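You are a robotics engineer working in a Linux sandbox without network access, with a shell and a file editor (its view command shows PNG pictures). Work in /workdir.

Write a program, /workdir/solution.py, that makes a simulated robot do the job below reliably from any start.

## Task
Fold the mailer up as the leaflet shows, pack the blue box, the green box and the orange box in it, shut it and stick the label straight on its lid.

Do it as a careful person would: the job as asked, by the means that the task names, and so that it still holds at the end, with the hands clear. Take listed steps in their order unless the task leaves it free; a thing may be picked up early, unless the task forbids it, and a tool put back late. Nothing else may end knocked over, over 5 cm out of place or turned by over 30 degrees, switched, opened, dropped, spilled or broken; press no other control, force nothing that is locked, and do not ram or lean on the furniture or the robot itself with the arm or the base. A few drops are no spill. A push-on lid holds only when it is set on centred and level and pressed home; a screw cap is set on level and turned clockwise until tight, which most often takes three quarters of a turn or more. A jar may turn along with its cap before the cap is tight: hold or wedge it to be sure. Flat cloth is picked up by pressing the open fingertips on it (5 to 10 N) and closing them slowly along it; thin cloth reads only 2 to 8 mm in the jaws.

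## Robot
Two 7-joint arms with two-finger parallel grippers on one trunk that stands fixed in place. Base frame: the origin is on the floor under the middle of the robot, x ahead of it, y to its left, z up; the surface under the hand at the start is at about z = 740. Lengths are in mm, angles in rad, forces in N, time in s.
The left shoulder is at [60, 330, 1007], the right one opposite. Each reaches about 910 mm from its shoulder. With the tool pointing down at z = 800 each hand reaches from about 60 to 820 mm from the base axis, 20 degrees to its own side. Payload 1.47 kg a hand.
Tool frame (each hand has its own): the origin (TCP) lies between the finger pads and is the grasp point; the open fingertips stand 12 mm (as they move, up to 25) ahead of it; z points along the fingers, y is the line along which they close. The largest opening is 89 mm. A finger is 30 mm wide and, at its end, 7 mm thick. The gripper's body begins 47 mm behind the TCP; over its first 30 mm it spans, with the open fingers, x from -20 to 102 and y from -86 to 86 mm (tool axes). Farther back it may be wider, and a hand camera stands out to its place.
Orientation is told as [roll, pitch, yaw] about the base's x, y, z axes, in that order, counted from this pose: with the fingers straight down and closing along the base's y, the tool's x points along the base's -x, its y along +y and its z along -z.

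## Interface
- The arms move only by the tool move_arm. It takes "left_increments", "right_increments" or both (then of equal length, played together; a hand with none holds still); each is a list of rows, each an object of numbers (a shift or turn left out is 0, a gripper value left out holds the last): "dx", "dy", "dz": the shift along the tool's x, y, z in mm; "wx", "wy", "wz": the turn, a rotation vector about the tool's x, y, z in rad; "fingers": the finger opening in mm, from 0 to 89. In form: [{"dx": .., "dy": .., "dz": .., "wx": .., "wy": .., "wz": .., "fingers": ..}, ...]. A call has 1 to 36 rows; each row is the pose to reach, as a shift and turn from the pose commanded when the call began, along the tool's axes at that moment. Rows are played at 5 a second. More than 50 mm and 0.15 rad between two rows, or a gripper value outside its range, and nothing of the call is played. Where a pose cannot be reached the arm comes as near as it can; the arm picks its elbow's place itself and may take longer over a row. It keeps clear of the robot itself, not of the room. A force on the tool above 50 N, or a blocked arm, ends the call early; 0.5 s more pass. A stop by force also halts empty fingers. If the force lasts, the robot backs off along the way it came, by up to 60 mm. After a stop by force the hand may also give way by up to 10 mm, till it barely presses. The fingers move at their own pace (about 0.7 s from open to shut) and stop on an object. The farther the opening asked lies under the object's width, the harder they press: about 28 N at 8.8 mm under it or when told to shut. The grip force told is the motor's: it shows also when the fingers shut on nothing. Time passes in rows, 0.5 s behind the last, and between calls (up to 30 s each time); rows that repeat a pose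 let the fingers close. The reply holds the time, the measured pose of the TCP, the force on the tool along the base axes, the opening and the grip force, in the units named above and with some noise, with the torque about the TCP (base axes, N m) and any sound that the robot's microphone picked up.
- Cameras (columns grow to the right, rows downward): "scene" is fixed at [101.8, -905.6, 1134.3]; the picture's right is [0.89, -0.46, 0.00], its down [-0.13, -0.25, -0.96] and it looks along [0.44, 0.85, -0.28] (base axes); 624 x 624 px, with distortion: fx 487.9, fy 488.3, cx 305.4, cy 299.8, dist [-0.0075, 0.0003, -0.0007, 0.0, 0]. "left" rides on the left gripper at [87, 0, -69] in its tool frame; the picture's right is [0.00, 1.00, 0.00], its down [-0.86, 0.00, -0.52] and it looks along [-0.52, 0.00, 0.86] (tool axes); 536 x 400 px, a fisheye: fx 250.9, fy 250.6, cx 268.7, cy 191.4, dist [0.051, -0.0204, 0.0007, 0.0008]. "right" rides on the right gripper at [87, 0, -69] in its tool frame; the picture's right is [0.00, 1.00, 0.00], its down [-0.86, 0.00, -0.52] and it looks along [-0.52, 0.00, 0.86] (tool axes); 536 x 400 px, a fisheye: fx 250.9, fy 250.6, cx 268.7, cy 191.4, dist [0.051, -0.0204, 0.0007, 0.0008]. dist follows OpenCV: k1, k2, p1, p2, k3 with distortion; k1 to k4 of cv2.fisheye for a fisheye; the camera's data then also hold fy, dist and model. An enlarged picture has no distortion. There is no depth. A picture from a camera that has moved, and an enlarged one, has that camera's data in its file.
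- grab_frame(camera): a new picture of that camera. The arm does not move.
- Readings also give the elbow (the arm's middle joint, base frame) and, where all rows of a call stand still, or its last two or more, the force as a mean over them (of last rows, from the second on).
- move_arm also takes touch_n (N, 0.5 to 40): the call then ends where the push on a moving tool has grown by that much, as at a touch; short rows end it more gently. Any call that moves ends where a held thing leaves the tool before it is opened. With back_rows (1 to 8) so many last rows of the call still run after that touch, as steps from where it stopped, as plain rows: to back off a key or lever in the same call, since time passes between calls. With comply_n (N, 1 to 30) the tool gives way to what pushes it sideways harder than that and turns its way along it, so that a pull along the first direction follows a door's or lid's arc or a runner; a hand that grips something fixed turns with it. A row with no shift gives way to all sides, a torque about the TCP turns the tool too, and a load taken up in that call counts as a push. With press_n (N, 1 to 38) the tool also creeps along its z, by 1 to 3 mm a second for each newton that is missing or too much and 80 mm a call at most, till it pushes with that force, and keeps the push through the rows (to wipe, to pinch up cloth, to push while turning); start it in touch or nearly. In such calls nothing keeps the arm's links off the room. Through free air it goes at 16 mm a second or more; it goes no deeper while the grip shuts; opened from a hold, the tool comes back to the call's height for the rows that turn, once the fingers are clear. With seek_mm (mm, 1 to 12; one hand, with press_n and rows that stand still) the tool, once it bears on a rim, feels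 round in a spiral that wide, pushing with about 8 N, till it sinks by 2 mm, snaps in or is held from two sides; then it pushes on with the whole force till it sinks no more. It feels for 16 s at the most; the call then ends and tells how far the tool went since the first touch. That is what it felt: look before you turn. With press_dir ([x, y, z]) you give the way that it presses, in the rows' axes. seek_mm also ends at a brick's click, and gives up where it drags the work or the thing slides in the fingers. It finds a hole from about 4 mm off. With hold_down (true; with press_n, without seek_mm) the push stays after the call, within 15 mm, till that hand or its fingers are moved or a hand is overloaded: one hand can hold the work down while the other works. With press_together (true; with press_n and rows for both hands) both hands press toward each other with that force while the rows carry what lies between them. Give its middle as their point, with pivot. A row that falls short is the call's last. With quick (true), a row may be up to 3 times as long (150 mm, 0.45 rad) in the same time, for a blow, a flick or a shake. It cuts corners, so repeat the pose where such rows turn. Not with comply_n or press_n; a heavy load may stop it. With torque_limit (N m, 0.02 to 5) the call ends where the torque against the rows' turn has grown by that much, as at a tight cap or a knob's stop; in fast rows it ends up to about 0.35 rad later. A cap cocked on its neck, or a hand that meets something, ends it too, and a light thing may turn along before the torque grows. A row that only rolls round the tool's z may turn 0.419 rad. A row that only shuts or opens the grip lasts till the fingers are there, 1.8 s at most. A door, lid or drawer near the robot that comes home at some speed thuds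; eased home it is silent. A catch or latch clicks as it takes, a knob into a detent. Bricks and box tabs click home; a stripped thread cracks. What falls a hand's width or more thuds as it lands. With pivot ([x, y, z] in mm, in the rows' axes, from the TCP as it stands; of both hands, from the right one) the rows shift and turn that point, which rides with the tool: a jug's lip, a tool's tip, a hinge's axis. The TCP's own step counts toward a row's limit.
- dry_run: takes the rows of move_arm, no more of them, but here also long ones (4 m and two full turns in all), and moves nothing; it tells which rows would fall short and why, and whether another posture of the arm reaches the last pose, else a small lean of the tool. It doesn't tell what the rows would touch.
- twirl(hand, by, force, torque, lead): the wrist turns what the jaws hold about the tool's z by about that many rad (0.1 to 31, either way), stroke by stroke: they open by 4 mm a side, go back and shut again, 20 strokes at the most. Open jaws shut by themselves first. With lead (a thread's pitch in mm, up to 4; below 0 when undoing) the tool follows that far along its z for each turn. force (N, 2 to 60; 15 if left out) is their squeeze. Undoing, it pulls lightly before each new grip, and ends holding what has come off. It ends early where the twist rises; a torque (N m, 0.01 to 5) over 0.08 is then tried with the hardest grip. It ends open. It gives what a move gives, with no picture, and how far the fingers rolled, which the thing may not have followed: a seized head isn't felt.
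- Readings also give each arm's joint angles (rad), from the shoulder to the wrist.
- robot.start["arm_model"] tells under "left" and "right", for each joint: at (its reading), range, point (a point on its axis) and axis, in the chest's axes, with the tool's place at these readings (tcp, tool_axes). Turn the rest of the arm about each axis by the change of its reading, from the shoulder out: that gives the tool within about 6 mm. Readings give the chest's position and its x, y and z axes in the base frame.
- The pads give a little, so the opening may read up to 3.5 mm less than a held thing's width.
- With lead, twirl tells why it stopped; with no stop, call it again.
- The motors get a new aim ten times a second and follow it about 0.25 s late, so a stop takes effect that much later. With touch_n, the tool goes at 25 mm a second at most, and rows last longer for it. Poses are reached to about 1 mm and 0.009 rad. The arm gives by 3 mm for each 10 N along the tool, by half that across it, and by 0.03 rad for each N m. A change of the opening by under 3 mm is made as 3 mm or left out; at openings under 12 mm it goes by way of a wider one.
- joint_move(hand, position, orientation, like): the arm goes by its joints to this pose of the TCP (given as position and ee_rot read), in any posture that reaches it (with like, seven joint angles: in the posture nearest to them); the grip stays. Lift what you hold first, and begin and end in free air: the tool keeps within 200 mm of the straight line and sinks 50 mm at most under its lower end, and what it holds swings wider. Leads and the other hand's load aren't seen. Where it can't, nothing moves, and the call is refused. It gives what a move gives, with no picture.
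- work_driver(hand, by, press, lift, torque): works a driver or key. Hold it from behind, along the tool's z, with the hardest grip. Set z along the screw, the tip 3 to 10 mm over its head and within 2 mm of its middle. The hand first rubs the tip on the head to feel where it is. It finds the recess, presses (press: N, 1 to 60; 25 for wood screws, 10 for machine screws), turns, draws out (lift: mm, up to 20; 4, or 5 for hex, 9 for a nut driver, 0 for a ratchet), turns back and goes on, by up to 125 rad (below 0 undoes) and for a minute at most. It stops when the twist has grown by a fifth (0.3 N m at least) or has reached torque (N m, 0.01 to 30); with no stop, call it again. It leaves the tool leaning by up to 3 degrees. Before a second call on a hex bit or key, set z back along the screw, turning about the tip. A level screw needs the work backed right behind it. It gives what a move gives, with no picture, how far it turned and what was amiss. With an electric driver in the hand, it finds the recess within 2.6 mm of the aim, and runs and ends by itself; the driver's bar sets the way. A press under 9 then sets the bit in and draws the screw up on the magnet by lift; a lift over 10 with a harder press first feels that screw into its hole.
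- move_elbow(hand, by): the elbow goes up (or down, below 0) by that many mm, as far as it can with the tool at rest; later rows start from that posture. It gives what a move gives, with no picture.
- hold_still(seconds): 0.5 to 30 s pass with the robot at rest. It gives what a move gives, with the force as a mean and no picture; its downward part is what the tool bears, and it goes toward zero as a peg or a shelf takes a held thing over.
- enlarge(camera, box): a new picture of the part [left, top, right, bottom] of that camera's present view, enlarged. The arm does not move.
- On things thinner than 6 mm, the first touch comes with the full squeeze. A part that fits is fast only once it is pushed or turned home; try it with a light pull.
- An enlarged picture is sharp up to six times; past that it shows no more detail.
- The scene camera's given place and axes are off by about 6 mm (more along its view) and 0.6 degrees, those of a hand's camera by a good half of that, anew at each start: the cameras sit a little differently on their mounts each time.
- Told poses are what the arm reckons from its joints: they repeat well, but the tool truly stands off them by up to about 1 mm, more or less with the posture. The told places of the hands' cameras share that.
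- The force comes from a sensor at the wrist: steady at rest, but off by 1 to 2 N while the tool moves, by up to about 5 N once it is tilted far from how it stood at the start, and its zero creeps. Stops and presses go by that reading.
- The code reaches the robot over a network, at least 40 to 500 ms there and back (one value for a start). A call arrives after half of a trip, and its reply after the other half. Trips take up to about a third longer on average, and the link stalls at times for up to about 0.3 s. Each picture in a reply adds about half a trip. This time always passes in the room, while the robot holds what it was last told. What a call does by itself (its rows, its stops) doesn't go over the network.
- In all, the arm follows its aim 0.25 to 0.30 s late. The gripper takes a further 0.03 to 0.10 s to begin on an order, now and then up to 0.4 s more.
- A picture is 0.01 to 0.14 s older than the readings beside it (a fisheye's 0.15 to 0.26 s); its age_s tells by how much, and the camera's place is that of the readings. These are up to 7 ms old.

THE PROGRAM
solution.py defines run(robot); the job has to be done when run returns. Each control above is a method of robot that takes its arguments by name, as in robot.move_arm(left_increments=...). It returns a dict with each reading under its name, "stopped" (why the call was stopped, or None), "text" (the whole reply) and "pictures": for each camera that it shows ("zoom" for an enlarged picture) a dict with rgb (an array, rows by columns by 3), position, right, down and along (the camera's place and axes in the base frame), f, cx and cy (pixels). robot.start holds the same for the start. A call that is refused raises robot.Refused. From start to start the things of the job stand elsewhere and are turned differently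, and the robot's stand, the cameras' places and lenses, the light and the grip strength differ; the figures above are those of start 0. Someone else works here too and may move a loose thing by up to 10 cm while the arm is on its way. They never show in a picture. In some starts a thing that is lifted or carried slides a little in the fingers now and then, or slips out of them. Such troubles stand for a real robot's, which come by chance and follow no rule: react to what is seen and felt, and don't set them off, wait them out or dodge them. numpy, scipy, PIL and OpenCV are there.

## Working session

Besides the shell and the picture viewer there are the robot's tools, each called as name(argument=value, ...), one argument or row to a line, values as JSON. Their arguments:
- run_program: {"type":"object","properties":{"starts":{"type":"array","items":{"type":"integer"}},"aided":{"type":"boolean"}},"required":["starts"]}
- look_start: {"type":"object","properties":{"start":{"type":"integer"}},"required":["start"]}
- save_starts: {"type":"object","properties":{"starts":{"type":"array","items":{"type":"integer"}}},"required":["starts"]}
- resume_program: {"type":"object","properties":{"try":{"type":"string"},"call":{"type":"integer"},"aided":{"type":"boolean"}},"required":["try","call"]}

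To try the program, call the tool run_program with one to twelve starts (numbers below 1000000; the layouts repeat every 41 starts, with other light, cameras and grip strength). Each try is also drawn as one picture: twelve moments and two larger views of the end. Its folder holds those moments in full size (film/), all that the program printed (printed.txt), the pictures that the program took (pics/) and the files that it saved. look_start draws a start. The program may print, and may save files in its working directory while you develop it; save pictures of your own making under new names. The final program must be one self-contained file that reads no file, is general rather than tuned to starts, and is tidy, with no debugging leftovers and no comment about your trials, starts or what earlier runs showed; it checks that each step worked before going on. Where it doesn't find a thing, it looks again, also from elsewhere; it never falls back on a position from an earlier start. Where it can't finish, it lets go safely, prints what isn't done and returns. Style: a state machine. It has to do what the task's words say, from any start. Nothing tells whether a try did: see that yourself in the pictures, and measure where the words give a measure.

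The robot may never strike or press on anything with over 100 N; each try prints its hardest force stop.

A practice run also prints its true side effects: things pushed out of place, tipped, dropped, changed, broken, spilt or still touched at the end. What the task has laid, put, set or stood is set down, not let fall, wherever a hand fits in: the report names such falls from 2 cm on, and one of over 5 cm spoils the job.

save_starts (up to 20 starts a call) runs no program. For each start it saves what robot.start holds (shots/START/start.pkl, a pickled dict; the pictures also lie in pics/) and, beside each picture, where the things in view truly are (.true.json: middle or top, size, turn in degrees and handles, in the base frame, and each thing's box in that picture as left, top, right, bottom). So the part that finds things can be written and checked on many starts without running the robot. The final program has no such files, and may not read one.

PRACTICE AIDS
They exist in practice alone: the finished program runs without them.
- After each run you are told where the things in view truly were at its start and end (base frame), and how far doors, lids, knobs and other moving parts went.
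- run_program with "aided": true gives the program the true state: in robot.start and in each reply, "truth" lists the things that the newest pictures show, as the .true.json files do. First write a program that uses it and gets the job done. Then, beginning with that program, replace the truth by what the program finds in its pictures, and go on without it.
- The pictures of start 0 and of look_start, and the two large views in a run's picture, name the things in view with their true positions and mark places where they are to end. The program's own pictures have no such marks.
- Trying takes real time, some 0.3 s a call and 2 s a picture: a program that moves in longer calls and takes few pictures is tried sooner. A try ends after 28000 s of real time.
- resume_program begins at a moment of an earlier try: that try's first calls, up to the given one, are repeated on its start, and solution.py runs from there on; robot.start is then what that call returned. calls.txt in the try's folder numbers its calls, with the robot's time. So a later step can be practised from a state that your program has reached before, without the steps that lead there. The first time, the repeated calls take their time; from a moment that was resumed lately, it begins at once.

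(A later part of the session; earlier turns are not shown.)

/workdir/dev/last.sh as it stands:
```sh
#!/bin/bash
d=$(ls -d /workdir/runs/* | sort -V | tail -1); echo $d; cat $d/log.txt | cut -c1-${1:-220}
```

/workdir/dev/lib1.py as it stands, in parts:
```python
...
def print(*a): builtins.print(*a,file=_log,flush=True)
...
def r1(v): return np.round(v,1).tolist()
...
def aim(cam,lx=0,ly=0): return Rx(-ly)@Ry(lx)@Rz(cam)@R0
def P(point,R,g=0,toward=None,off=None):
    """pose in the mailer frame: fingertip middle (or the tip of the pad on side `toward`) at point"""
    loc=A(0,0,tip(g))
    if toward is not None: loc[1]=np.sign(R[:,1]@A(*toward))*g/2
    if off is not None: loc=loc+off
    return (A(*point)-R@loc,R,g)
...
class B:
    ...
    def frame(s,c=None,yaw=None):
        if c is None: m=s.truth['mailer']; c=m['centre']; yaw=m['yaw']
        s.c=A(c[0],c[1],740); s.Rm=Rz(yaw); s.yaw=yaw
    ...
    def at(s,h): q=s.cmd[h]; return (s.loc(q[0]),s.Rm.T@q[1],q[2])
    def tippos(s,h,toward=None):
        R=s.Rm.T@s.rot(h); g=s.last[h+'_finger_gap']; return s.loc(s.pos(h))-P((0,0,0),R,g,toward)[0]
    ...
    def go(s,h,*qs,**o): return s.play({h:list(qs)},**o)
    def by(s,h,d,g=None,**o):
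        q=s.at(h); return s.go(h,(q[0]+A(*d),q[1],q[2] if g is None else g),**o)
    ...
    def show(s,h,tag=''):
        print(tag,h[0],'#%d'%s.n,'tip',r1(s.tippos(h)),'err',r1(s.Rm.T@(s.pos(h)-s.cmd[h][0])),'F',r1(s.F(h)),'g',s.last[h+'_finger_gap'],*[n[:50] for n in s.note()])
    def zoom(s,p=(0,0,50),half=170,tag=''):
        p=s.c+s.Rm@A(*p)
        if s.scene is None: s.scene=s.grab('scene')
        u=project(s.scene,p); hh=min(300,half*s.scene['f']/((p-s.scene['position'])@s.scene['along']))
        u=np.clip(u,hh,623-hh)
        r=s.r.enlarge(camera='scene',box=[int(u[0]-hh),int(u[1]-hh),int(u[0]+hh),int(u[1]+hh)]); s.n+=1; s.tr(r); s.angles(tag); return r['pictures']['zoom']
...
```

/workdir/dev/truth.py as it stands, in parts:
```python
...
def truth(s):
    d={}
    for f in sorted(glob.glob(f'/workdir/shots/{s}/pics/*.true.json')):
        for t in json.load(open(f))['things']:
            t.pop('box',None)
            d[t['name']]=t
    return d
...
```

View /workdir/dev/m.png

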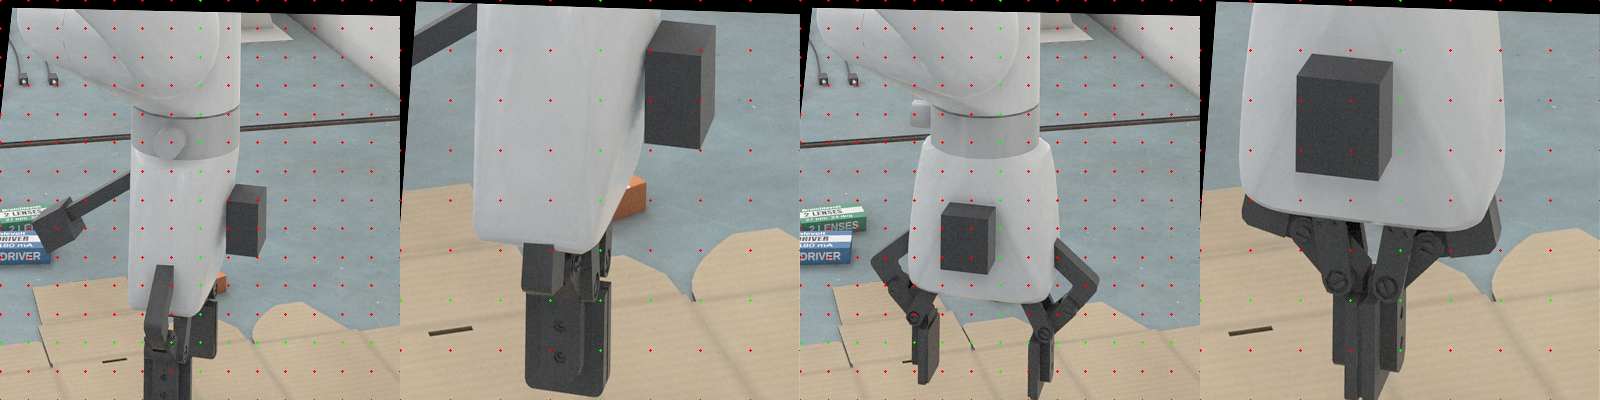

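```bash
cd /workdir; cat dev/lib1.py; cat dev/e2.py; ls dev runs
```

```text
import numpy as np, cv2, builtins
from scipy.spatial.transform import Rotation as Rot
_log=open('log.txt','w')
def print(*a): builtins.print(*a,file=_log,flush=True)
R0=np.diag([-1.,1,-1])
def rv(v): return Rot.from_rotvec(v).as_matrix()
def Rz(a): return rv([0,0,np.radians(a)])
def Rx(a): return rv([np.radians(a),0,0])
def Ry(a): return rv([0,np.radians(a),0])
def A(*v): return np.array(v,float)
def sin(a): return np.sin(np.radians(a))
def cos(a): return np.cos(np.radians(a))
def tip(g): return -30+np.sqrt(55**2-(g/2-9.03)**2)
def r1(v): return np.round(v,1).tolist()
def project(c,P):
    d=np.asarray(P,float)-c['position']; x=d@c['right']; y=d@c['down']; z=d@c['along']
    return np.stack([c['f']*x/z+c['cx'],c['f']*y/z+c['cy']],-1)
def aim(cam,lx=0,ly=0): return Rx(-ly)@Ry(lx)@Rz(cam)@R0
def P(point,R,g=0,toward=None,off=None):
    """pose in the mailer frame: fingertip middle (or the tip of the pad on side `toward`) at point"""
    loc=A(0,0,tip(g))
    if toward is not None: loc[1]=np.sign(R[:,1]@A(*toward))*g/2
    if off is not None: loc=loc+off
    return (A(*point)-R@loc,R,g)
S=np.diag([-1.,1,1])
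def mir(q,s=-1): return q if s>0 else (S@q[0],S@q[1]@np.diag([1.,-1,1]),q[2])
class B:
    def __init__(s,robot,n=0):
        s.r=robot; s.last=robot.start; s.cmd={}; s.truth={}; s.n=n; s.k={}; s.Rm=np.eye(3); s.c=np.zeros(3); s.scene=None
        if 'left_position' not in s.last: s.last=robot.hold_still(seconds=0.5); s.n+=1
        for h in ('left','right'): s.cmd[h]=(s.pos(h),s.rot(h),s.last[h+'_finger_gap']); s.k[h]=2
        s.tr(robot.start); s.scene=(robot.start.get('pictures') or {}).get('scene')
    def tr(s,r):
        s.seen=[]
        for t in r.get('truth') or []: s.truth[t['name']]=t; s.seen.append(t['name'])
    def frame(s,c=None,yaw=None):
        if c is None: m=s.truth['mailer']; c=m['centre']; yaw=m['yaw']
        s.c=A(c[0],c[1],740); s.Rm=Rz(yaw); s.yaw=yaw
    def pos(s,h): return np.array(s.last[h+'_position'])
    def rot(s,h): return Rot.from_euler('xyz',s.last[h+'_ee_rot']).as_matrix()@R0
    def F(s,h): return s.Rm.T@np.array(s.last[h+'_contact_force'])
    def loc(s,p): return s.Rm.T@(p-s.c)
    def at(s,h): q=s.cmd[h]; return (s.loc(q[0]),s.Rm.T@q[1],q[2])
    def tippos(s,h,toward=None):
        R=s.Rm.T@s.rot(h); g=s.last[h+'_finger_gap']; return s.loc(s.pos(h))-P((0,0,0),R,g,toward)[0]
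    def dense(s,paths,step,turn):
        n=max(len(v) for v in paths.values()); out={h:[] for h in paths}; cur={h:s.cmd[h] for h in paths}
        for i in range(n):
            nx={}
            for h,v in paths.items():
                q=v[min(i,len(v)-1)]; nx[h]=(s.c+s.Rm@q[0],s.Rm@q[1],q[2])
            w={h:Rot.from_matrix(nx[h][1]@cur[h][1].T).as_rotvec() for h in paths}
            m=max(max(1,int(np.ceil(np.linalg.norm(nx[h][0]-cur[h][0])/step-1e-6)),int(np.ceil(np.linalg.norm(w[h])/turn))) for h in paths)
            for h in paths:
                a,b=cur[h],nx[h]
                out[h]+=[(a[0]+(b[0]-a[0])*j/m,rv(w[h]*j/m)@a[1],b[2]) for j in range(1,m+1)]
            cur=nx
        return out
    def play(s,paths,step=40,turn=0.13,**o):
        paths=s.dense(paths,step,turn); n=len(next(iter(paths.values())))
        if 'press_dir' in o: o['press_dir']=[float(x) for x in s.cmd[next(iter(paths))][1].T@s.Rm@A(*o['press_dir'])]
        for k in range(0,n,36):
            kw={}
            for h,v in paths.items():
                p0,Rc,_=s.cmd[h]; rows=[]
                for p,R,g in v[k:k+36]:
                    d=Rc.T@(p-p0); w=Rot.from_matrix(Rc.T@R).as_rotvec()
                    row=dict(zip(('dx','dy','dz','wx','wy','wz'),map(float,(*d,*w))))
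                    row['fingers']=float(np.clip(g,0,89)); rows.append(row)
                kw[h+'_increments']=rows
            s.last=s.r.move_arm(**kw,**o); s.n+=1
            for h,v in paths.items():
                s.cmd[h]=v[k:k+36][-1]
                e=s.pos(h)-s.cmd[h][0]; w=Rot.from_matrix(s.rot(h)@s.cmd[h][1].T).as_rotvec()
                if s.last['stopped'] or 'press_n' in o or s.note():
                    if s.note() and 'as was asked' not in str(s.last['stopped']): print('NOTE #%d'%s.n,h,r1(e),r1(np.degrees(w)),s.last[h+'_joint angles'],s.note())
                    s.cmd[h]=(s.pos(h),s.rot(h),s.cmd[h][2]); s.k[h]=0
                elif np.linalg.norm(s.F(h))<1.0:
                    s.k[h]+=1; a=1/min(s.k[h],12)
                    if np.linalg.norm(e)>4 or np.linalg.norm(w)>0.05: print('OFF #%d'%s.n,h,r1(e),r1(np.degrees(w)),s.last[h+'_joint angles']); a=1; s.k[h]=1
                    s.cmd[h]=(s.cmd[h][0]+a*e,rv(a*w)@s.cmd[h][1],s.cmd[h][2])
            if s.last['stopped']: break
        return s.last
    def note(s): return [l for l in s.last['text'].split('\n') if l and not l.startswith(('left_','right_','chest','time_s','left joints','right joints'))]
    def go(s,h,*qs,**o): return s.play({h:list(qs)},**o)
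    def by(s,h,d,g=None,**o):
        q=s.at(h); return s.go(h,(q[0]+A(*d),q[1],q[2] if g is None else g),**o)
    def grip(s,h,g): q=s.at(h); return s.go(h,*[(q[0],q[1],g)]*3)
    def hold(s,h,q,n=30):
        s.go(h,(q[0]+A(0,0,60),q[1],q[2]),(q[0]+A(0,0,6),q[1],q[2]))
        s.go(h,*[s.at(h)]*5,press_n=n,press_dir=(0,0,-1),hold_down=True); s.show(h,'hold')
    def show(s,h,tag=''):
        print(tag,h[0],'#%d'%s.n,'tip',r1(s.tippos(h)),'err',r1(s.Rm.T@(s.pos(h)-s.cmd[h][0])),'F',r1(s.F(h)),'g',s.last[h+'_finger_gap'],*[n[:50] for n in s.note()])
    def zoom(s,p=(0,0,50),half=170,tag=''):
        p=s.c+s.Rm@A(*p)
        if s.scene is None: s.scene=s.grab('scene')
        u=project(s.scene,p); hh=min(300,half*s.scene['f']/((p-s.scene['position'])@s.scene['along']))
        u=np.clip(u,hh,623-hh)
        r=s.r.enlarge(camera='scene',box=[int(u[0]-hh),int(u[1]-hh),int(u[0]+hh),int(u[1]+hh)]); s.n+=1; s.tr(r); s.angles(tag); return r['pictures']['zoom']
    def grab(s,c):
        r=s.r.grab_frame(camera=c); s.n+=1; s.tr(r); return r['pictures'][c]
    def angles(s,tag=''):
        sh=lambda n:''.join(w[0] for w in n.split()[1:]) if n!='mailer lid' else 'lid'
        m=s.truth.get('mailer')
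        print('   @',tag,'#%d'%s.n,' '.join('%s=%.0f'%(sh(n),s.truth[n]['now']) for n in sorted(s.seen) if 'now' in s.truth[n] and abs(s.truth[n]['now'])>0.7), (m['centre'],m['yaw'],m['tilt']) if 'mailer' in s.seen else '')
    def table(s,h,q):
        s.go(h,(q[0]+A(0,0,60),q[1],q[2]),(q[0]+A(0,0,5),q[1],q[2]))
        s.go(h,(q[0]-A(0,0,4),q[1],q[2]),step=1.5,touch_n=1.5); z=s.loc(s.pos(h))[2]-q[0][2]; print('table',h,round(z,2)); return z
def run(robot):
    b=B(robot); M,Rm=frame(b); Rm0=Rm@Rz(90)   # robot-like axes: x to lid, y to left
    b.go('right',M(200,0,200),R0,0)
    RL=Rm0@Rx(-45)@Rz(90)@R0
    b.go('left',M(-10,35,100),RL,0)
    b.go('left',M(-10,35,18)-RL[:,2]*24)
    b.go('left',n=5,press_n=35,press_dir=list(RL.T@A(0,0,-1)),hold_down=True); b.show('left','hold')
    RR=Rm0@Rz(-90)@R0; G=70; X=45; L=71; T=3.5
    def at(y,z,tilt):  # pose for outer pad's tip corner
        Q=Rm@Rx(tilt)
        return [M(X,y,z)+Q@A(0,G/2,tip(G)),Q@Rm.T@RR,None]
    b.go('right',*at(-128,80,T)[:2],G)
    b.go('right',*at(-128,6,T))
    b.go('right',*at(-128,-3,T),step=1.5,touch_n=1.5); b.show('right','table')
    z=b.loc(b.pos('right'))[2]-b.loc(at(0,0,T)[0])[2]-0.5; print(z)
    def pose(th,tilt,slide,pre):
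        t=np.radians(th)
        return at(-51.5-(L-pre)*np.cos(t)+slide*np.sin(np.radians(tilt)),z+(L-pre)*np.sin(t)-slide*np.cos(np.radians(tilt)),tilt)
    for pre in (7,10,13):
        b.go('right',*at(-128,z,T))
        b.go('right',*pose(0,T,0,pre),n=4); b.show('right',pre)
        for ths in ((2,4),(6,8),(10,12),(14,16),(18,20)):
            b.play({'right':[pose(th,T,0,pre) for th in ths]}); b.show('right',ths)
            if abs(b.F('right')).max()<1: break
        b.zoom(M(40,-90,30),110); b.angles()
        if b.truth['mailer front wall']['now']>6: break
        b.go('right',*at(-128,10,T))
    for th,tilt,slide,pre in ((25,10,0,pre),(30,15,0,pre-1),(35,20,1,pre-2),(40,25,3,pre-3)):
        b.go('right',*pose(th,tilt,slide,pre),n=2); b.show('right',(th,tilt))
        if th in (30,40): b.zoom(M(40,-90,30),110); b.angles()
    for th in (30,20,12):
        b.go('right',*pose(th,25,5,-3 if th>15 else -12),n=3); b.show('right',th)
        b.zoom(M(40,-90,30),110); b.angles()
    robot.hold_still(seconds=10); b.zoom(M(40,-90,30),110); b.angles()
dev:
cam.py
e1.py
e2.py
e3.py
geo0.py
last.sh
lib0.py
lib1.py
m.png
m_r0.png
m_r1.png
m_s0.png
m_s1.png
mont.py
o.png
truth.py

runs:
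003_start0
004_start2
005_start12
006_start12
007_start12
008_start12
009_start12
010_start12
011_start12
```

View /workdir/start0/pics/000_scene.png

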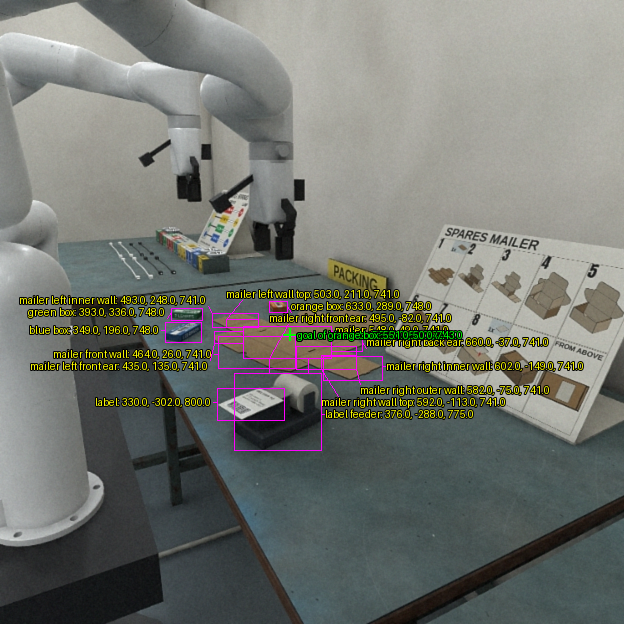

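View /workdir/start0/pics/000_right.png

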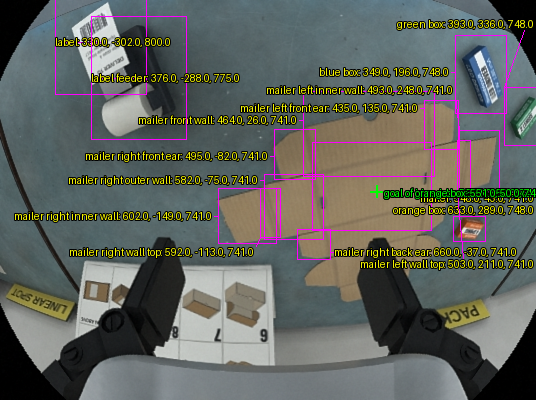

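```bash
cd /workdir; cat dev/e3.py; cat dev/cam.py dev/truth.py dev/mont.py; dev/last.sh | tail -30; python3 - <<'E'
import sys; sys.path.insert(0,'dev')
from truth import *
for s in range(40):
    t=truth(s); m=t['mailer']
    print(s,m['centre'],m['yaw'],[ (n[0],t[n]['centre'][:2]) for n in ('blue box','green box','orange box','label feeder') if n in t])
E
```

```text
def run(robot):
    b=B(robot); b.frame()
    b.go('left',P((-250,0,250),aim(90),89))
    for cam in (90-30,-30):
        b.go('right',P((120,0,90),aim(cam),70)); b.zoom((120,0,190),150)
        b.grip('right',0); b.zoom((120,0,140),80)
    b.go('right',P((0,0,60),aim(90),89),P((0,0,8),aim(90),89))
    b.go('right',*[b.at('right')]*4,press_n=5); b.show('right')
    q=b.at('right')
    b.go('right',*[(q[0]+A(-5*i,-2*i,0),Rz(-0.3*i)@q[1],89) for i in range(1,11)],press_n=5); b.show('right'); print(b.last['right_torque']); b.zoom()
    q=b.at('right')
    b.go('right',*[(q[0],Rz(-2*i)@q[1],89) for i in range(1,11)],press_n=5); b.show('right'); print(b.last['right_torque']); b.zoom()
    q=b.at('right')
    b.go('right',*[(q[0],Rz(2*i)@q[1],89) for i in range(1,11)],press_n=12); b.show('right'); print(b.last['right_torque']); b.zoom()
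    b.by('right',(0,0,60))
import numpy as np, json, cv2
from PIL import Image
def load(path):
    c=json.load(open(path.replace('.png','.json'))); c['rgb']=np.array(Image.open(path).convert('RGB'))
    for k in ('position','right','down','along'): c[k]=np.array(c[k])
    return c
def project(c,P):
    d=np.asarray(P,float)-c['position']; x=d@c['right']; y=d@c['down']; z=d@c['along']
    m=c.get('model'); fy=c.get('fy',c['f'])
    if m=='fisheye':
        r=np.hypot(x,y)+1e-9; t=np.arctan2(r,z); k=c['dist']; t2=t*t
        td=t*(1+t2*(k[0]+t2*(k[1]+t2*(k[2]+t2*k[3]))))
        u,v=x*td/r,y*td/r
    else:
        u,v=x/z,y/z
        if m=='radial':
            k=c['dist']; r2=u*u+v*v; g=1+r2*(k[0]+r2*(k[1]+r2*k[4]))
            u,v=u*g+2*k[2]*u*v+k[3]*(r2+2*u*u), v*g+k[2]*(r2+2*v*v)+2*k[3]*u*v
    return np.stack([c['f']*u+c['cx'],fy*v+c['cy']],-1)
def ortho(c,o,ex,ey,xr,yr,s):
    xs=np.arange(xr[0],xr[1],s); ys=np.arange(yr[1],yr[0],-s)
    P=np.array(o)+xs[None,:,None]*np.array(ex)+ys[:,None,None]*np.array(ey)
    uv=project(c,P).astype(np.float32)
    return cv2.remap(c['rgb'],uv[...,0],uv[...,1],cv2.INTER_CUBIC)
import json,glob,pickle
def truth(s):
    d={}
    for f in sorted(glob.glob(f'/workdir/shots/{s}/pics/*.true.json')):
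        for t in json.load(open(f))['things']:
            t.pop('box',None)
            d[t['name']]=t
    return d
def start(s): return pickle.load(open(f'/workdir/shots/{s}/start.pkl','rb'))
import sys,glob
from PIL import Image, ImageDraw
def mont(files,out,cols=3,w=520):
    ims=[Image.open(f).convert('RGB') for f in files]
    h=max(int(i.size[1]*w/i.size[0]) for i in ims)
    M=Image.new('RGB',(w*min(cols,len(ims)),h*((len(ims)+cols-1)//cols)))
    for k,(i,f) in enumerate(zip(ims,files)):
        i=i.resize((w,int(i.size[1]*w/i.size[0])),Image.LANCZOS); ImageDraw.Draw(i).text((3,3),f.split('/')[-1][:-4],fill=(255,0,0)); M.paste(i,((k%cols)*w,(k//cols)*h))
    M.save(out)
if __name__=='__main__':
    # mont.py run pattern cols w [from:to]
    run=sorted(glob.glob('/workdir/runs/*'),key=lambda s:int(s.split('/')[-1].split('_')[0]))[-1] if sys.argv[1]=='-' else glob.glob(f'/workdir/runs/{sys.argv[1]}*')[0]
    fs=sorted(f for f in glob.glob(f'{run}/pics/*{sys.argv[2]}*.png') if '/000_' not in f)
    if len(sys.argv)>5: fs=eval(f'fs[{sys.argv[5]}]') if ':' in sys.argv[5] else [fs[int(i)] for i in sys.argv[5].split(',')]
    print(run,len(fs)); mont(fs,'/workdir/dev/m.png',int(sys.argv[3]),int(sys.argv[4]))
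/workdir/runs/011_start12
   @  #3  ([434.0, 20.0, 741.0], -87.0, 0)
   @  #5  ([434.0, 20.0, 741.0], -87.0, 0)
   @  #7  ([434.0, 20.0, 741.0], -87.0, 0)
   @  #9  ([434.0, 20.0, 741.0], -87.0, 0)
 r #11 tip [-0.3, 0.0, 2.7] err [0.0, 0.0, 0.0] F [0.6, -1.3, 5.3] g 89.3
 r #12 tip [-49.8, -19.4, 2.6] err [0.0, 0.0, 0.0] F [2.6, 1.2, 4.9] g 89.3
[-0.13, 0.03, 0.07]
   @  #13  ([434.0, 20.0, 741.0], -87.0, 0)
 r #14 tip [-51.0, -19.8, 2.7] err [0.0, 0.0, 0.0] F [0.7, 0.1, 4.1] g 89.0
[-0.03, 0.0, 0.12]
   @  #15  ([433.0, 20.0, 741.0], -87.0, 0)
 r #16 tip [-53.3, -17.3, 1.3] err [0.0, 0.0, 0.0] F [0.3, 0.3, 11.1] g 90.9
[0.08, -0.02, -0.28]
   @  #17  ([433.0, 20.0, 741.0], -87.0, 0)
NOTE #18 right [-2.8, -2.3, -8.0] [-0.5, 0.3, 0.6] [0.614, 0.436, 0.25, 1.977, -0.148, 0.745, -2.192] ['stopped in row 2 (right hand): the held thing left the tool; the commanded pose is now the measured one']
0 [548.0, 49.0, 741.0] -75.0 [('b', [349.0, 196.0]), ('g', [393.0, 336.0]), ('o', [633.0, 289.0]), ('l', [376.0, -288.0])]
1 [494.0, -115.0, 741.0] -33.0 [('b', [450.0, 351.0]), ('g', [568.0, 275.0]), ('o', [408.0, 198.0])]
2 [397.0, 21.0, 741.0] -94.0 [('b', [382.0, 446.0]), ('g', [332.0, 324.0]), ('o', [476.0, 324.0])]
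3 [378.0, -86.0, 741.0] -112.0 [('b', [590.0, 234.0]), ('g', [375.0, 220.0]), ('o', [395.0, 314.0])]
4 [456.0, 66.0, 741.0] -86.0 [('b', [428.0, 402.0]), ('g', [547.0, 429.0]), ('o', [612.0, 286.0])]
5 [449.0, -124.0, 742.0] 123.0 [('b', [398.0, 158.0]), ('g', [636.0, 221.0]), ('o', [622.0, 297.0])]
6 [423.0, -71.0, 741.0] -83.0 [('b', [543.0, 157.0]), ('g', [502.0, 334.0]), ('o', [321.0, 227.0])]
7 [430.0, 51.0, 741.0] 165.0 [('b', [561.0, 340.0]), ('g', [400.0, 296.0]), ('o', [299.0, 283.0])]
8 [334.0, -147.0, 741.0] -108.0 [('b', [331.0, 158.0]), ('g', [454.0, 163.0]), ('o', [554.0, 38.0])]
9 [439.0, -26.0, 741.0] -113.0 [('b', [356.0, 183.0]), ('g', [515.0, 335.0]), ('o', [618.0, 203.0])]
10 [642.0, 75.0, 741.0] 108.0 [('b', [419.0, 326.0]), ('g', [641.0, 370.0]), ('o', [459.0, 226.0]), ('l', [478.0, -330.0])]
11 [508.0, -95.0, 741.0] 7.0 [('b', [458.0, 331.0]), ('g', [637.0, 228.0]), ('o', [336.0, 358.0])]
12 [434.0, 20.0, 741.0] -87.0 [('b', [360.0, 339.0]), ('g', [389.0, 405.0]), ('o', [527.0, 235.0])]
13 [358.0, -124.0, 741.0] -96.0 [('b', [284.0, 173.0]), ('g', [402.0, 187.0]), ('o', [609.0, 102.0]), ('l', [507.0, -371.0])]
14 [506.0, -58.0, 741.0] 160.0 [('b', [309.0, 165.0]), ('g', [341.0, 265.0]), ('o', [438.0, 203.0])]
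15 [403.0, 83.0, 741.0] -106.0 [('b', [614.0, 416.0]), ('g', [593.0, 234.0]), ('o', [419.0, 413.0])]
16 [443.0, 128.0, 741.0] 156.0 [('b', [439.0, 393.0]), ('g', [344.0, 458.0]), ('o', [583.0, 417.0])]
17 [553.0, -28.0, 742.0] -140.0 [('b', [373.0, 210.0]), ('g', [367.0, -65.0]), ('o', [550.0, 198.0])]
18 [584.0, 103.0, 741.0] -35.0 [('b', [330.0, 299.0]), ('g', [336.0, 450.0]), ('o', [502.0, 333.0])]
19 [478.0, -91.0, 741.0] 159.0 [('b', [581.0, 259.0]), ('g', [564.0, 88.0]), ('o', [467.0, 227.0])]
20 [485.0, 66.0, 741.0] -113.0 [('b', [685.0, 205.0]), ('g', [508.0, 374.0]), ('o', [739.0, 397.0])]
21 [416.0, -112.0, 741.0] -47.0 [('b', [472.0, 352.0]), ('g', [419.0, 200.0]), ('o', [285.0, 176.0])]
22 [447.0, -53.0, 741.0] -114.0 [('b', [395.0, 209.0]), ('g', [512.0, 352.0]), ('o', [539.0, 251.0])]
23 [557.0, -158.0, 742.0] -31.0 [('b', [725.0, 228.0]), ('g', [526.0, 176.0]), ('o', [595.0, 283.0]), ('l', [694.0, -377.0])]
24 [512.0, -38.0, 741.0] -94.0 [('b', [344.0, 173.0]), ('g', [465.0, 342.0]), ('o', [356.0, 269.0])]
25 [640.0, 14.0, 741.0] 53.0 [('b', [463.0, 423.0]), ('g', [487.0, 328.0]), ('o', [634.0, 360.0])]
26 [509.0, -77.0, 741.0] 93.0 [('b', [558.0, 295.0]), ('g', [640.0, 157.0]), ('o', [402.0, 125.0]), ('l', [428.0, -359.0])]
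27 [518.0, 43.0, 741.0] -96.0 [('b', [406.0, 435.0]), ('g', [290.0, 376.0]), ('o', [289.0, 239.0])]
28 [549.0, -107.0, 741.0] -45.0 [('b', [388.0, 170.0]), ('g', [683.0, 242.0]), ('o', [589.0, 251.0])]
29 [604.0, 1.0, 741.0] 175.0 [('b', [455.0, 197.0]), ('g', [567.0, 251.0]), ('o', [391.0, 299.0]), ('l', [413.0, -308.0])]
30 [457.0, 5.0, 741.0] -180.0 [('b', [492.0, 349.0]), ('g', [324.0, 176.0]), ('o', [508.0, 227.0])]
31 [507.0, -55.0, 741.0] 170.0 [('b', [304.0, 164.0]), ('g', [509.0, 313.0]), ('o', [531.0, 134.0])]
32 [549.0, -23.0, 741.0] -63.0 [('b', [645.0, 281.0]), ('g', [344.0, 53.0]), ('o', [360.0, 294.0]), ('l', [460.0, -362.0])]
33 [470.0, -177.0, 741.0] -47.0 [('b', [578.0, 205.0]), ('g', [410.0, 358.0]), ('o', [468.0, 179.0]), ('l', [412.0, -421.0])]
34 [345.0, -142.0, 741.0] -101.0 [('b', [398.0, 222.0]), ('g', [508.0, 75.0]), ('o', [627.0, 263.0])]
35 [450.0, -102.0, 741.0] -95.0 [('b', [602.0, 192.0]), ('g', [546.0, 394.0]), ('o', [361.0, 298.0])]
36 [585.0, -248.0, 741.0] 45.0 [('b', [689.0, 151.0]), ('g', [580.0, 241.0]), ('o', [485.0, 51.0]), ('l', [566.0, -460.0])]
37 [450.0, 59.0, 741.0] -104.0 [('b', [406.0, 349.0]), ('g', [530.0, 344.0]), ('o', [718.0, 190.0]), ('l', [615.0, -169.0])]
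38 [464.0, -34.0, 741.0] -50.0 [('b', [453.0, 292.0]), ('g', [579.0, 244.0]), ('o', [314.0, 209.0])]
39 [379.0, -92.0, 741.0] -65.0 [('b', [345.0, 207.0]), ('g', [519.0, 248.0]), ('o', [696.0, 100.0]), ('l', [575.0, -317.0])]
```

```bash
cd /workdir
cat > dev/e4.py <<'E'
def run(robot):
    b=B(robot); b.frame()
    b.go('left',P((-250,0,250),aim(90),89))
    X=40
    def pose(yin,z,roll,g): return P((X,yin,z),aim(180,0,roll),g,(0,1,0))
    b.go('right',pose(-38,70,-2,89),pose(-38,6,-2,89))
    b.go('right',*[b.at('right')]*5,press_n=12,press_dir=(0,0,-1)); b.show('right','pressed')
    z=b.tippos('right',(0,1,0))[2]; print(z)
    b.zoom((X,-90,20),90)
    def step(rows,n):
        global Z
        t=b.tippos('right',(0,1,0)); 
        b.go('right',*[pose(y,t[2],r,g) for y,r,g in rows],press_n=n,press_dir=(0,0,-1)); b.show('right',rows[-1]); print('   in',r1(b.tippos('right',(0,1,0))),'out',r1(b.tippos('right',(0,-1,0))),b.last['right_finger_force'],b.last['right_torque'])
    step([(-41,-2,83)]*2+[(-42.5,-2,80)]*2,18); b.zoom((X,-90,20),90)
    step([(-42.5,r,80) for r in (0,2,4)]+[(-44,r,77) for r in (6,9,12)],18); b.zoom((X,-90,20),90)
    step([(-44,r,77) for r in (15,18,21)]+[(-45.5,r,74) for r in (24,27,30)],18); b.zoom((X,-90,20),90)
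    step([(-45.5,r,74) for r in (33,36,39)],18); b.zoom((X,-90,20),90)
    b.go('right',pose(-45.5,4,39,89),pose(-45.5,4,39,89)); b.show('right');  b.zoom((X,-90,20),90)
    b.by('right',(0,0,80)); b.zoom((X,-90,20),90)
E
cat dev/lib1.py dev/e4.py > solution.py
```

```text
(no output)
```

run_program(
  starts=[12],
  aided=true,
)

```text
start 12: the program ran to its end; ended at 18 s after 16 calls; force stops 0; side effects: none; picture: runs/012_start12/film.png
truly, at the start (base frame, mm): mailer middle [434.0, 20.0, 741.0], turned -87.0 degrees; blue box middle [360.0, 339.0, 748.0], turned -10.0 degrees; mailer inside top [438.0, 20.0, 743.0], turned -87.0 degrees; green box middle [389.0, 405.0, 748.0], turned 3.0 degrees; orange box middle [527.0, 235.0, 748.0], turned -66.0 degrees; label middle [474.0, -331.0, 800.0], turned -63.0 degrees; mailer left inner wall middle [422.0, 225.0, 741.0], turned to -0.0 degrees (shut 90.0, open 0.0); mailer left wall top middle [424.0, 187.0, 741.0], turned to -0.0 degrees (shut 90.0, open 0.0); mailer left outer wall middle [427.0, 149.0, 741.0], turned to -0.0 degrees (shut 90.0, open 0.0); mailer left back ear middle [513.0, 137.0, 741.0], turned to 0.0 degrees (shut 90.0, open 0.0); mailer left front ear middle [342.0, 128.0, 741.0], turned to -0.0 degrees (shut 90.0, open 0.0); mailer left lid wing middle [599.0, 137.0, 741.0], turned to 0.0 degrees (shut 90.0, open 0.0); mailer right front ear middle [354.0, -98.0, 741.0], turned to -0.0 degrees (shut 90.0, open 0.0); mailer right outer wall middle [441.0, -109.0, 741.0], turned to -0.0 degrees (shut 90.0, open 0.0); mailer back wall middle [521.0, 25.0, 741.0], turned to -0.0 degrees (shut 90.0, open 0.0); mailer front wall middle [347.0, 15.0, 741.0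], turned to 0.0 degrees (shut 90.0, open 0.0)
truly, at the end (base frame, mm): mailer middle [434.0, 20.0, 742.0], turned -87.0 degrees; blue box middle [360.0, 339.0, 748.0], turned -10.0 degrees; mailer inside top [438.0, 20.0, 743.0], turned -87.0 degrees; green box middle [389.0, 405.0, 748.0], turned 3.0 degrees; orange box middle [527.0, 235.0, 748.0], turned -66.0 degrees; label middle [474.0, -331.0, 800.0], turned -63.0 degrees; mailer front wall middle [347.0, 15.0, 742.0], turned to 0.8 degrees (shut 90.0, open 0.0); mailer right front ear middle [355.0, -98.0, 742.0], turned to 0.0 degrees (shut 90.0, open 0.0); mailer right outer wall middle [441.0, -109.0, 742.0], turned to 0.0 degrees (shut 90.0, open 0.0); mailer right wall top middle [443.0, -148.0, 742.0], turned to -0.0 degrees (shut 90.0, open 0.0); mailer left front ear middle [342.0, 127.0, 742.0], turned to 0.0 degrees (shut 90.0, open 0.0); mailer back wall middle [521.0, 24.0, 742.0], turned to -0.0 degrees (shut 90.0, open 0.0); mailer right back ear middle [526.0, -88.0, 742.0], turned to 0.0 degrees (shut 90.0, open 0.0); mailer right inner wall middle [445.0, -186.0, 742.0], turned to -0.0 degrees (shut 90.0, open 0.0); mailer left outer wall middle [427.0, 148.0, 742.0], turned to 0.0 degrees (shut 90.0, open 0.0); mailer left wall top middle [425.0, 187.0, 742.0], turned to -0.0 degrees (shut 90.0, open 0.0)
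truly, parts that move: mailer left inner wall turns from 90 (shut) to 0 (open) degrees: -0 at the start, -0 to -0 on the way, -0 at the end; mailer left wall top turns from 90 (shut) to 0 (open) degrees: -0 at the start, -0 to -0 on the way, -0 at the end; mailer left outer wall turns from 90 (shut) to 0 (open) degrees: -0 at the start, -0 to -0 on the way, 0 at the end; mailer left back ear turns from 90 (shut) to 0 (open) degrees: 0 at the start, 0 to 0 on the way, 0 at the end; mailer left front ear turns from 90 (shut) to 0 (open) degrees: -0 at the start, -0 to -0 on the way, 0 at the end; mailer left lid wing turns from 90 (shut) to 0 (open) degrees: 0 at the start, 0 to 0 on the way, 0 at the end; mailer right front ear turns from 90 (shut) to 0 (open) degrees: -0 at the start, -0 to -0 on the way, 0 at the end; mailer right outer wall turns from 90 (shut) to 0 (open) degrees: -0 at the start, -0 to -0 on the way, 0 at the end
```

```bash
cd /workdir; dev/last.sh; python3 dev/mont.py - zoom 4 380
```

```text
/workdir/runs/012_start12
pressed r #3 tip [39.9, -82.9, 0.9] err [0.0, 0.0, 0.0] F [3.9, -1.4, 11.0] g 89.3
2.1474991724638315
   @  #4  ([434.0, 20.0, 741.0], -87.0, 0)
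(-42.5, -2, 80) r #5 tip [38.8, -83.6, 0.6] err [0.0, 0.0, 0.0] F [6.1, -3.9, 19.5] g 83.8
   in [38.8, -41.7, 1.9] out [38.9, -125.5, -0.7] 10.3 [-0.27, 0.47, -0.04]
   @  #6  ([433.0, 20.0, 741.0], -87.0, 0)
NOTE #7 right [-3.3, 0.7, -11.1] [1.1, -12.6, -0.1] [2.555, -1.431, -1.635, 2.3, -1.522, 1.424, -3.056] ['right hand out of reach, approached as far as the arm can: row 2 (row 2: joint 7 at its end (1 is at the shoulder)
(-44, 12, 77) r #7 tip [39.0, -81.3, 0.6] err [0.0, 0.0, 0.0] F [-2.8, -3.1, 10.1] g 83.2 right hand out of reach, approached as far as the 
   in [39.0, -39.7, 1.1] out [38.9, -122.9, 0.1] 8.3 [-0.05, -0.43, 0.13]
   @  #8  ([434.0, 20.0, 741.0], -87.0, 0)
NOTE #9 right [-12.9, 0.1, -19.1] [2.0, -30.9, -0.2] [2.548, -1.532, -1.599, 2.304, -1.576, 1.518, -3.051] ['right hand out of reach, approached as far as the arm can: row 1 (row 1: joint 7 at its end (1 is at the should
(-45.5, 30, 74) r #9 tip [39.1, -81.5, 0.6] err [0.0, 0.0, 0.0] F [-1.0, -4.7, 13.1] g 81.6 right hand out of reach, approached as far as the 
   in [39.2, -40.7, 1.3] out [39.0, -122.3, -0.0] 11.1 [-0.04, -0.5, 0.1]
   @  #10  ([434.0, 20.0, 741.0], -87.0, 0)
NOTE #11 right [-19.1, -0.3, -21.2] [2.4, -39.7, -0.3] [2.548, -1.531, -1.595, 2.306, -1.573, 1.52, -3.051] ['right hand out of reach, approached as far as the arm can: row 1 (row 1: joint 7 at its end (1 is at the shoul
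(-45.5, 39, 74) r #11 tip [39.2, -82.3, 1.2] err [0.0, 0.0, 0.0] F [-0.6, -6.3, 15.1] g 79.7 right hand out of reach, approached as far as the 
   in [39.4, -42.4, 1.8] out [39.1, -122.1, 0.7] 14.7 [-0.06, -0.54, 0.07]
   @  #12 fw=1 ([434.0, 20.0, 741.0], -87.0, 0)
NOTE #13 right [-7.8, -1.3, -29.8] [2.3, -38.9, -0.5] [2.545, -1.539, -1.607, 2.293, -1.571, 1.515, -3.061] ['right hand out of reach, approached as far as the arm can: row 1 (row 1: joint 7 at its end (1 is at the shoul
 r #13 tip [40.8, -80.3, -0.1] err [0.0, 0.0, 0.0] F [-1.6, -0.8, 4.9] g 89.9 right hand out of reach, approached as far as the 
   @  #14 fw=1 ([434.0, 20.0, 742.0], -87.0, 0)
   @  #16 fw=1 ([434.0, 20.0, 742.0], -87.0, 0)
/workdir/runs/012_start12 7
```

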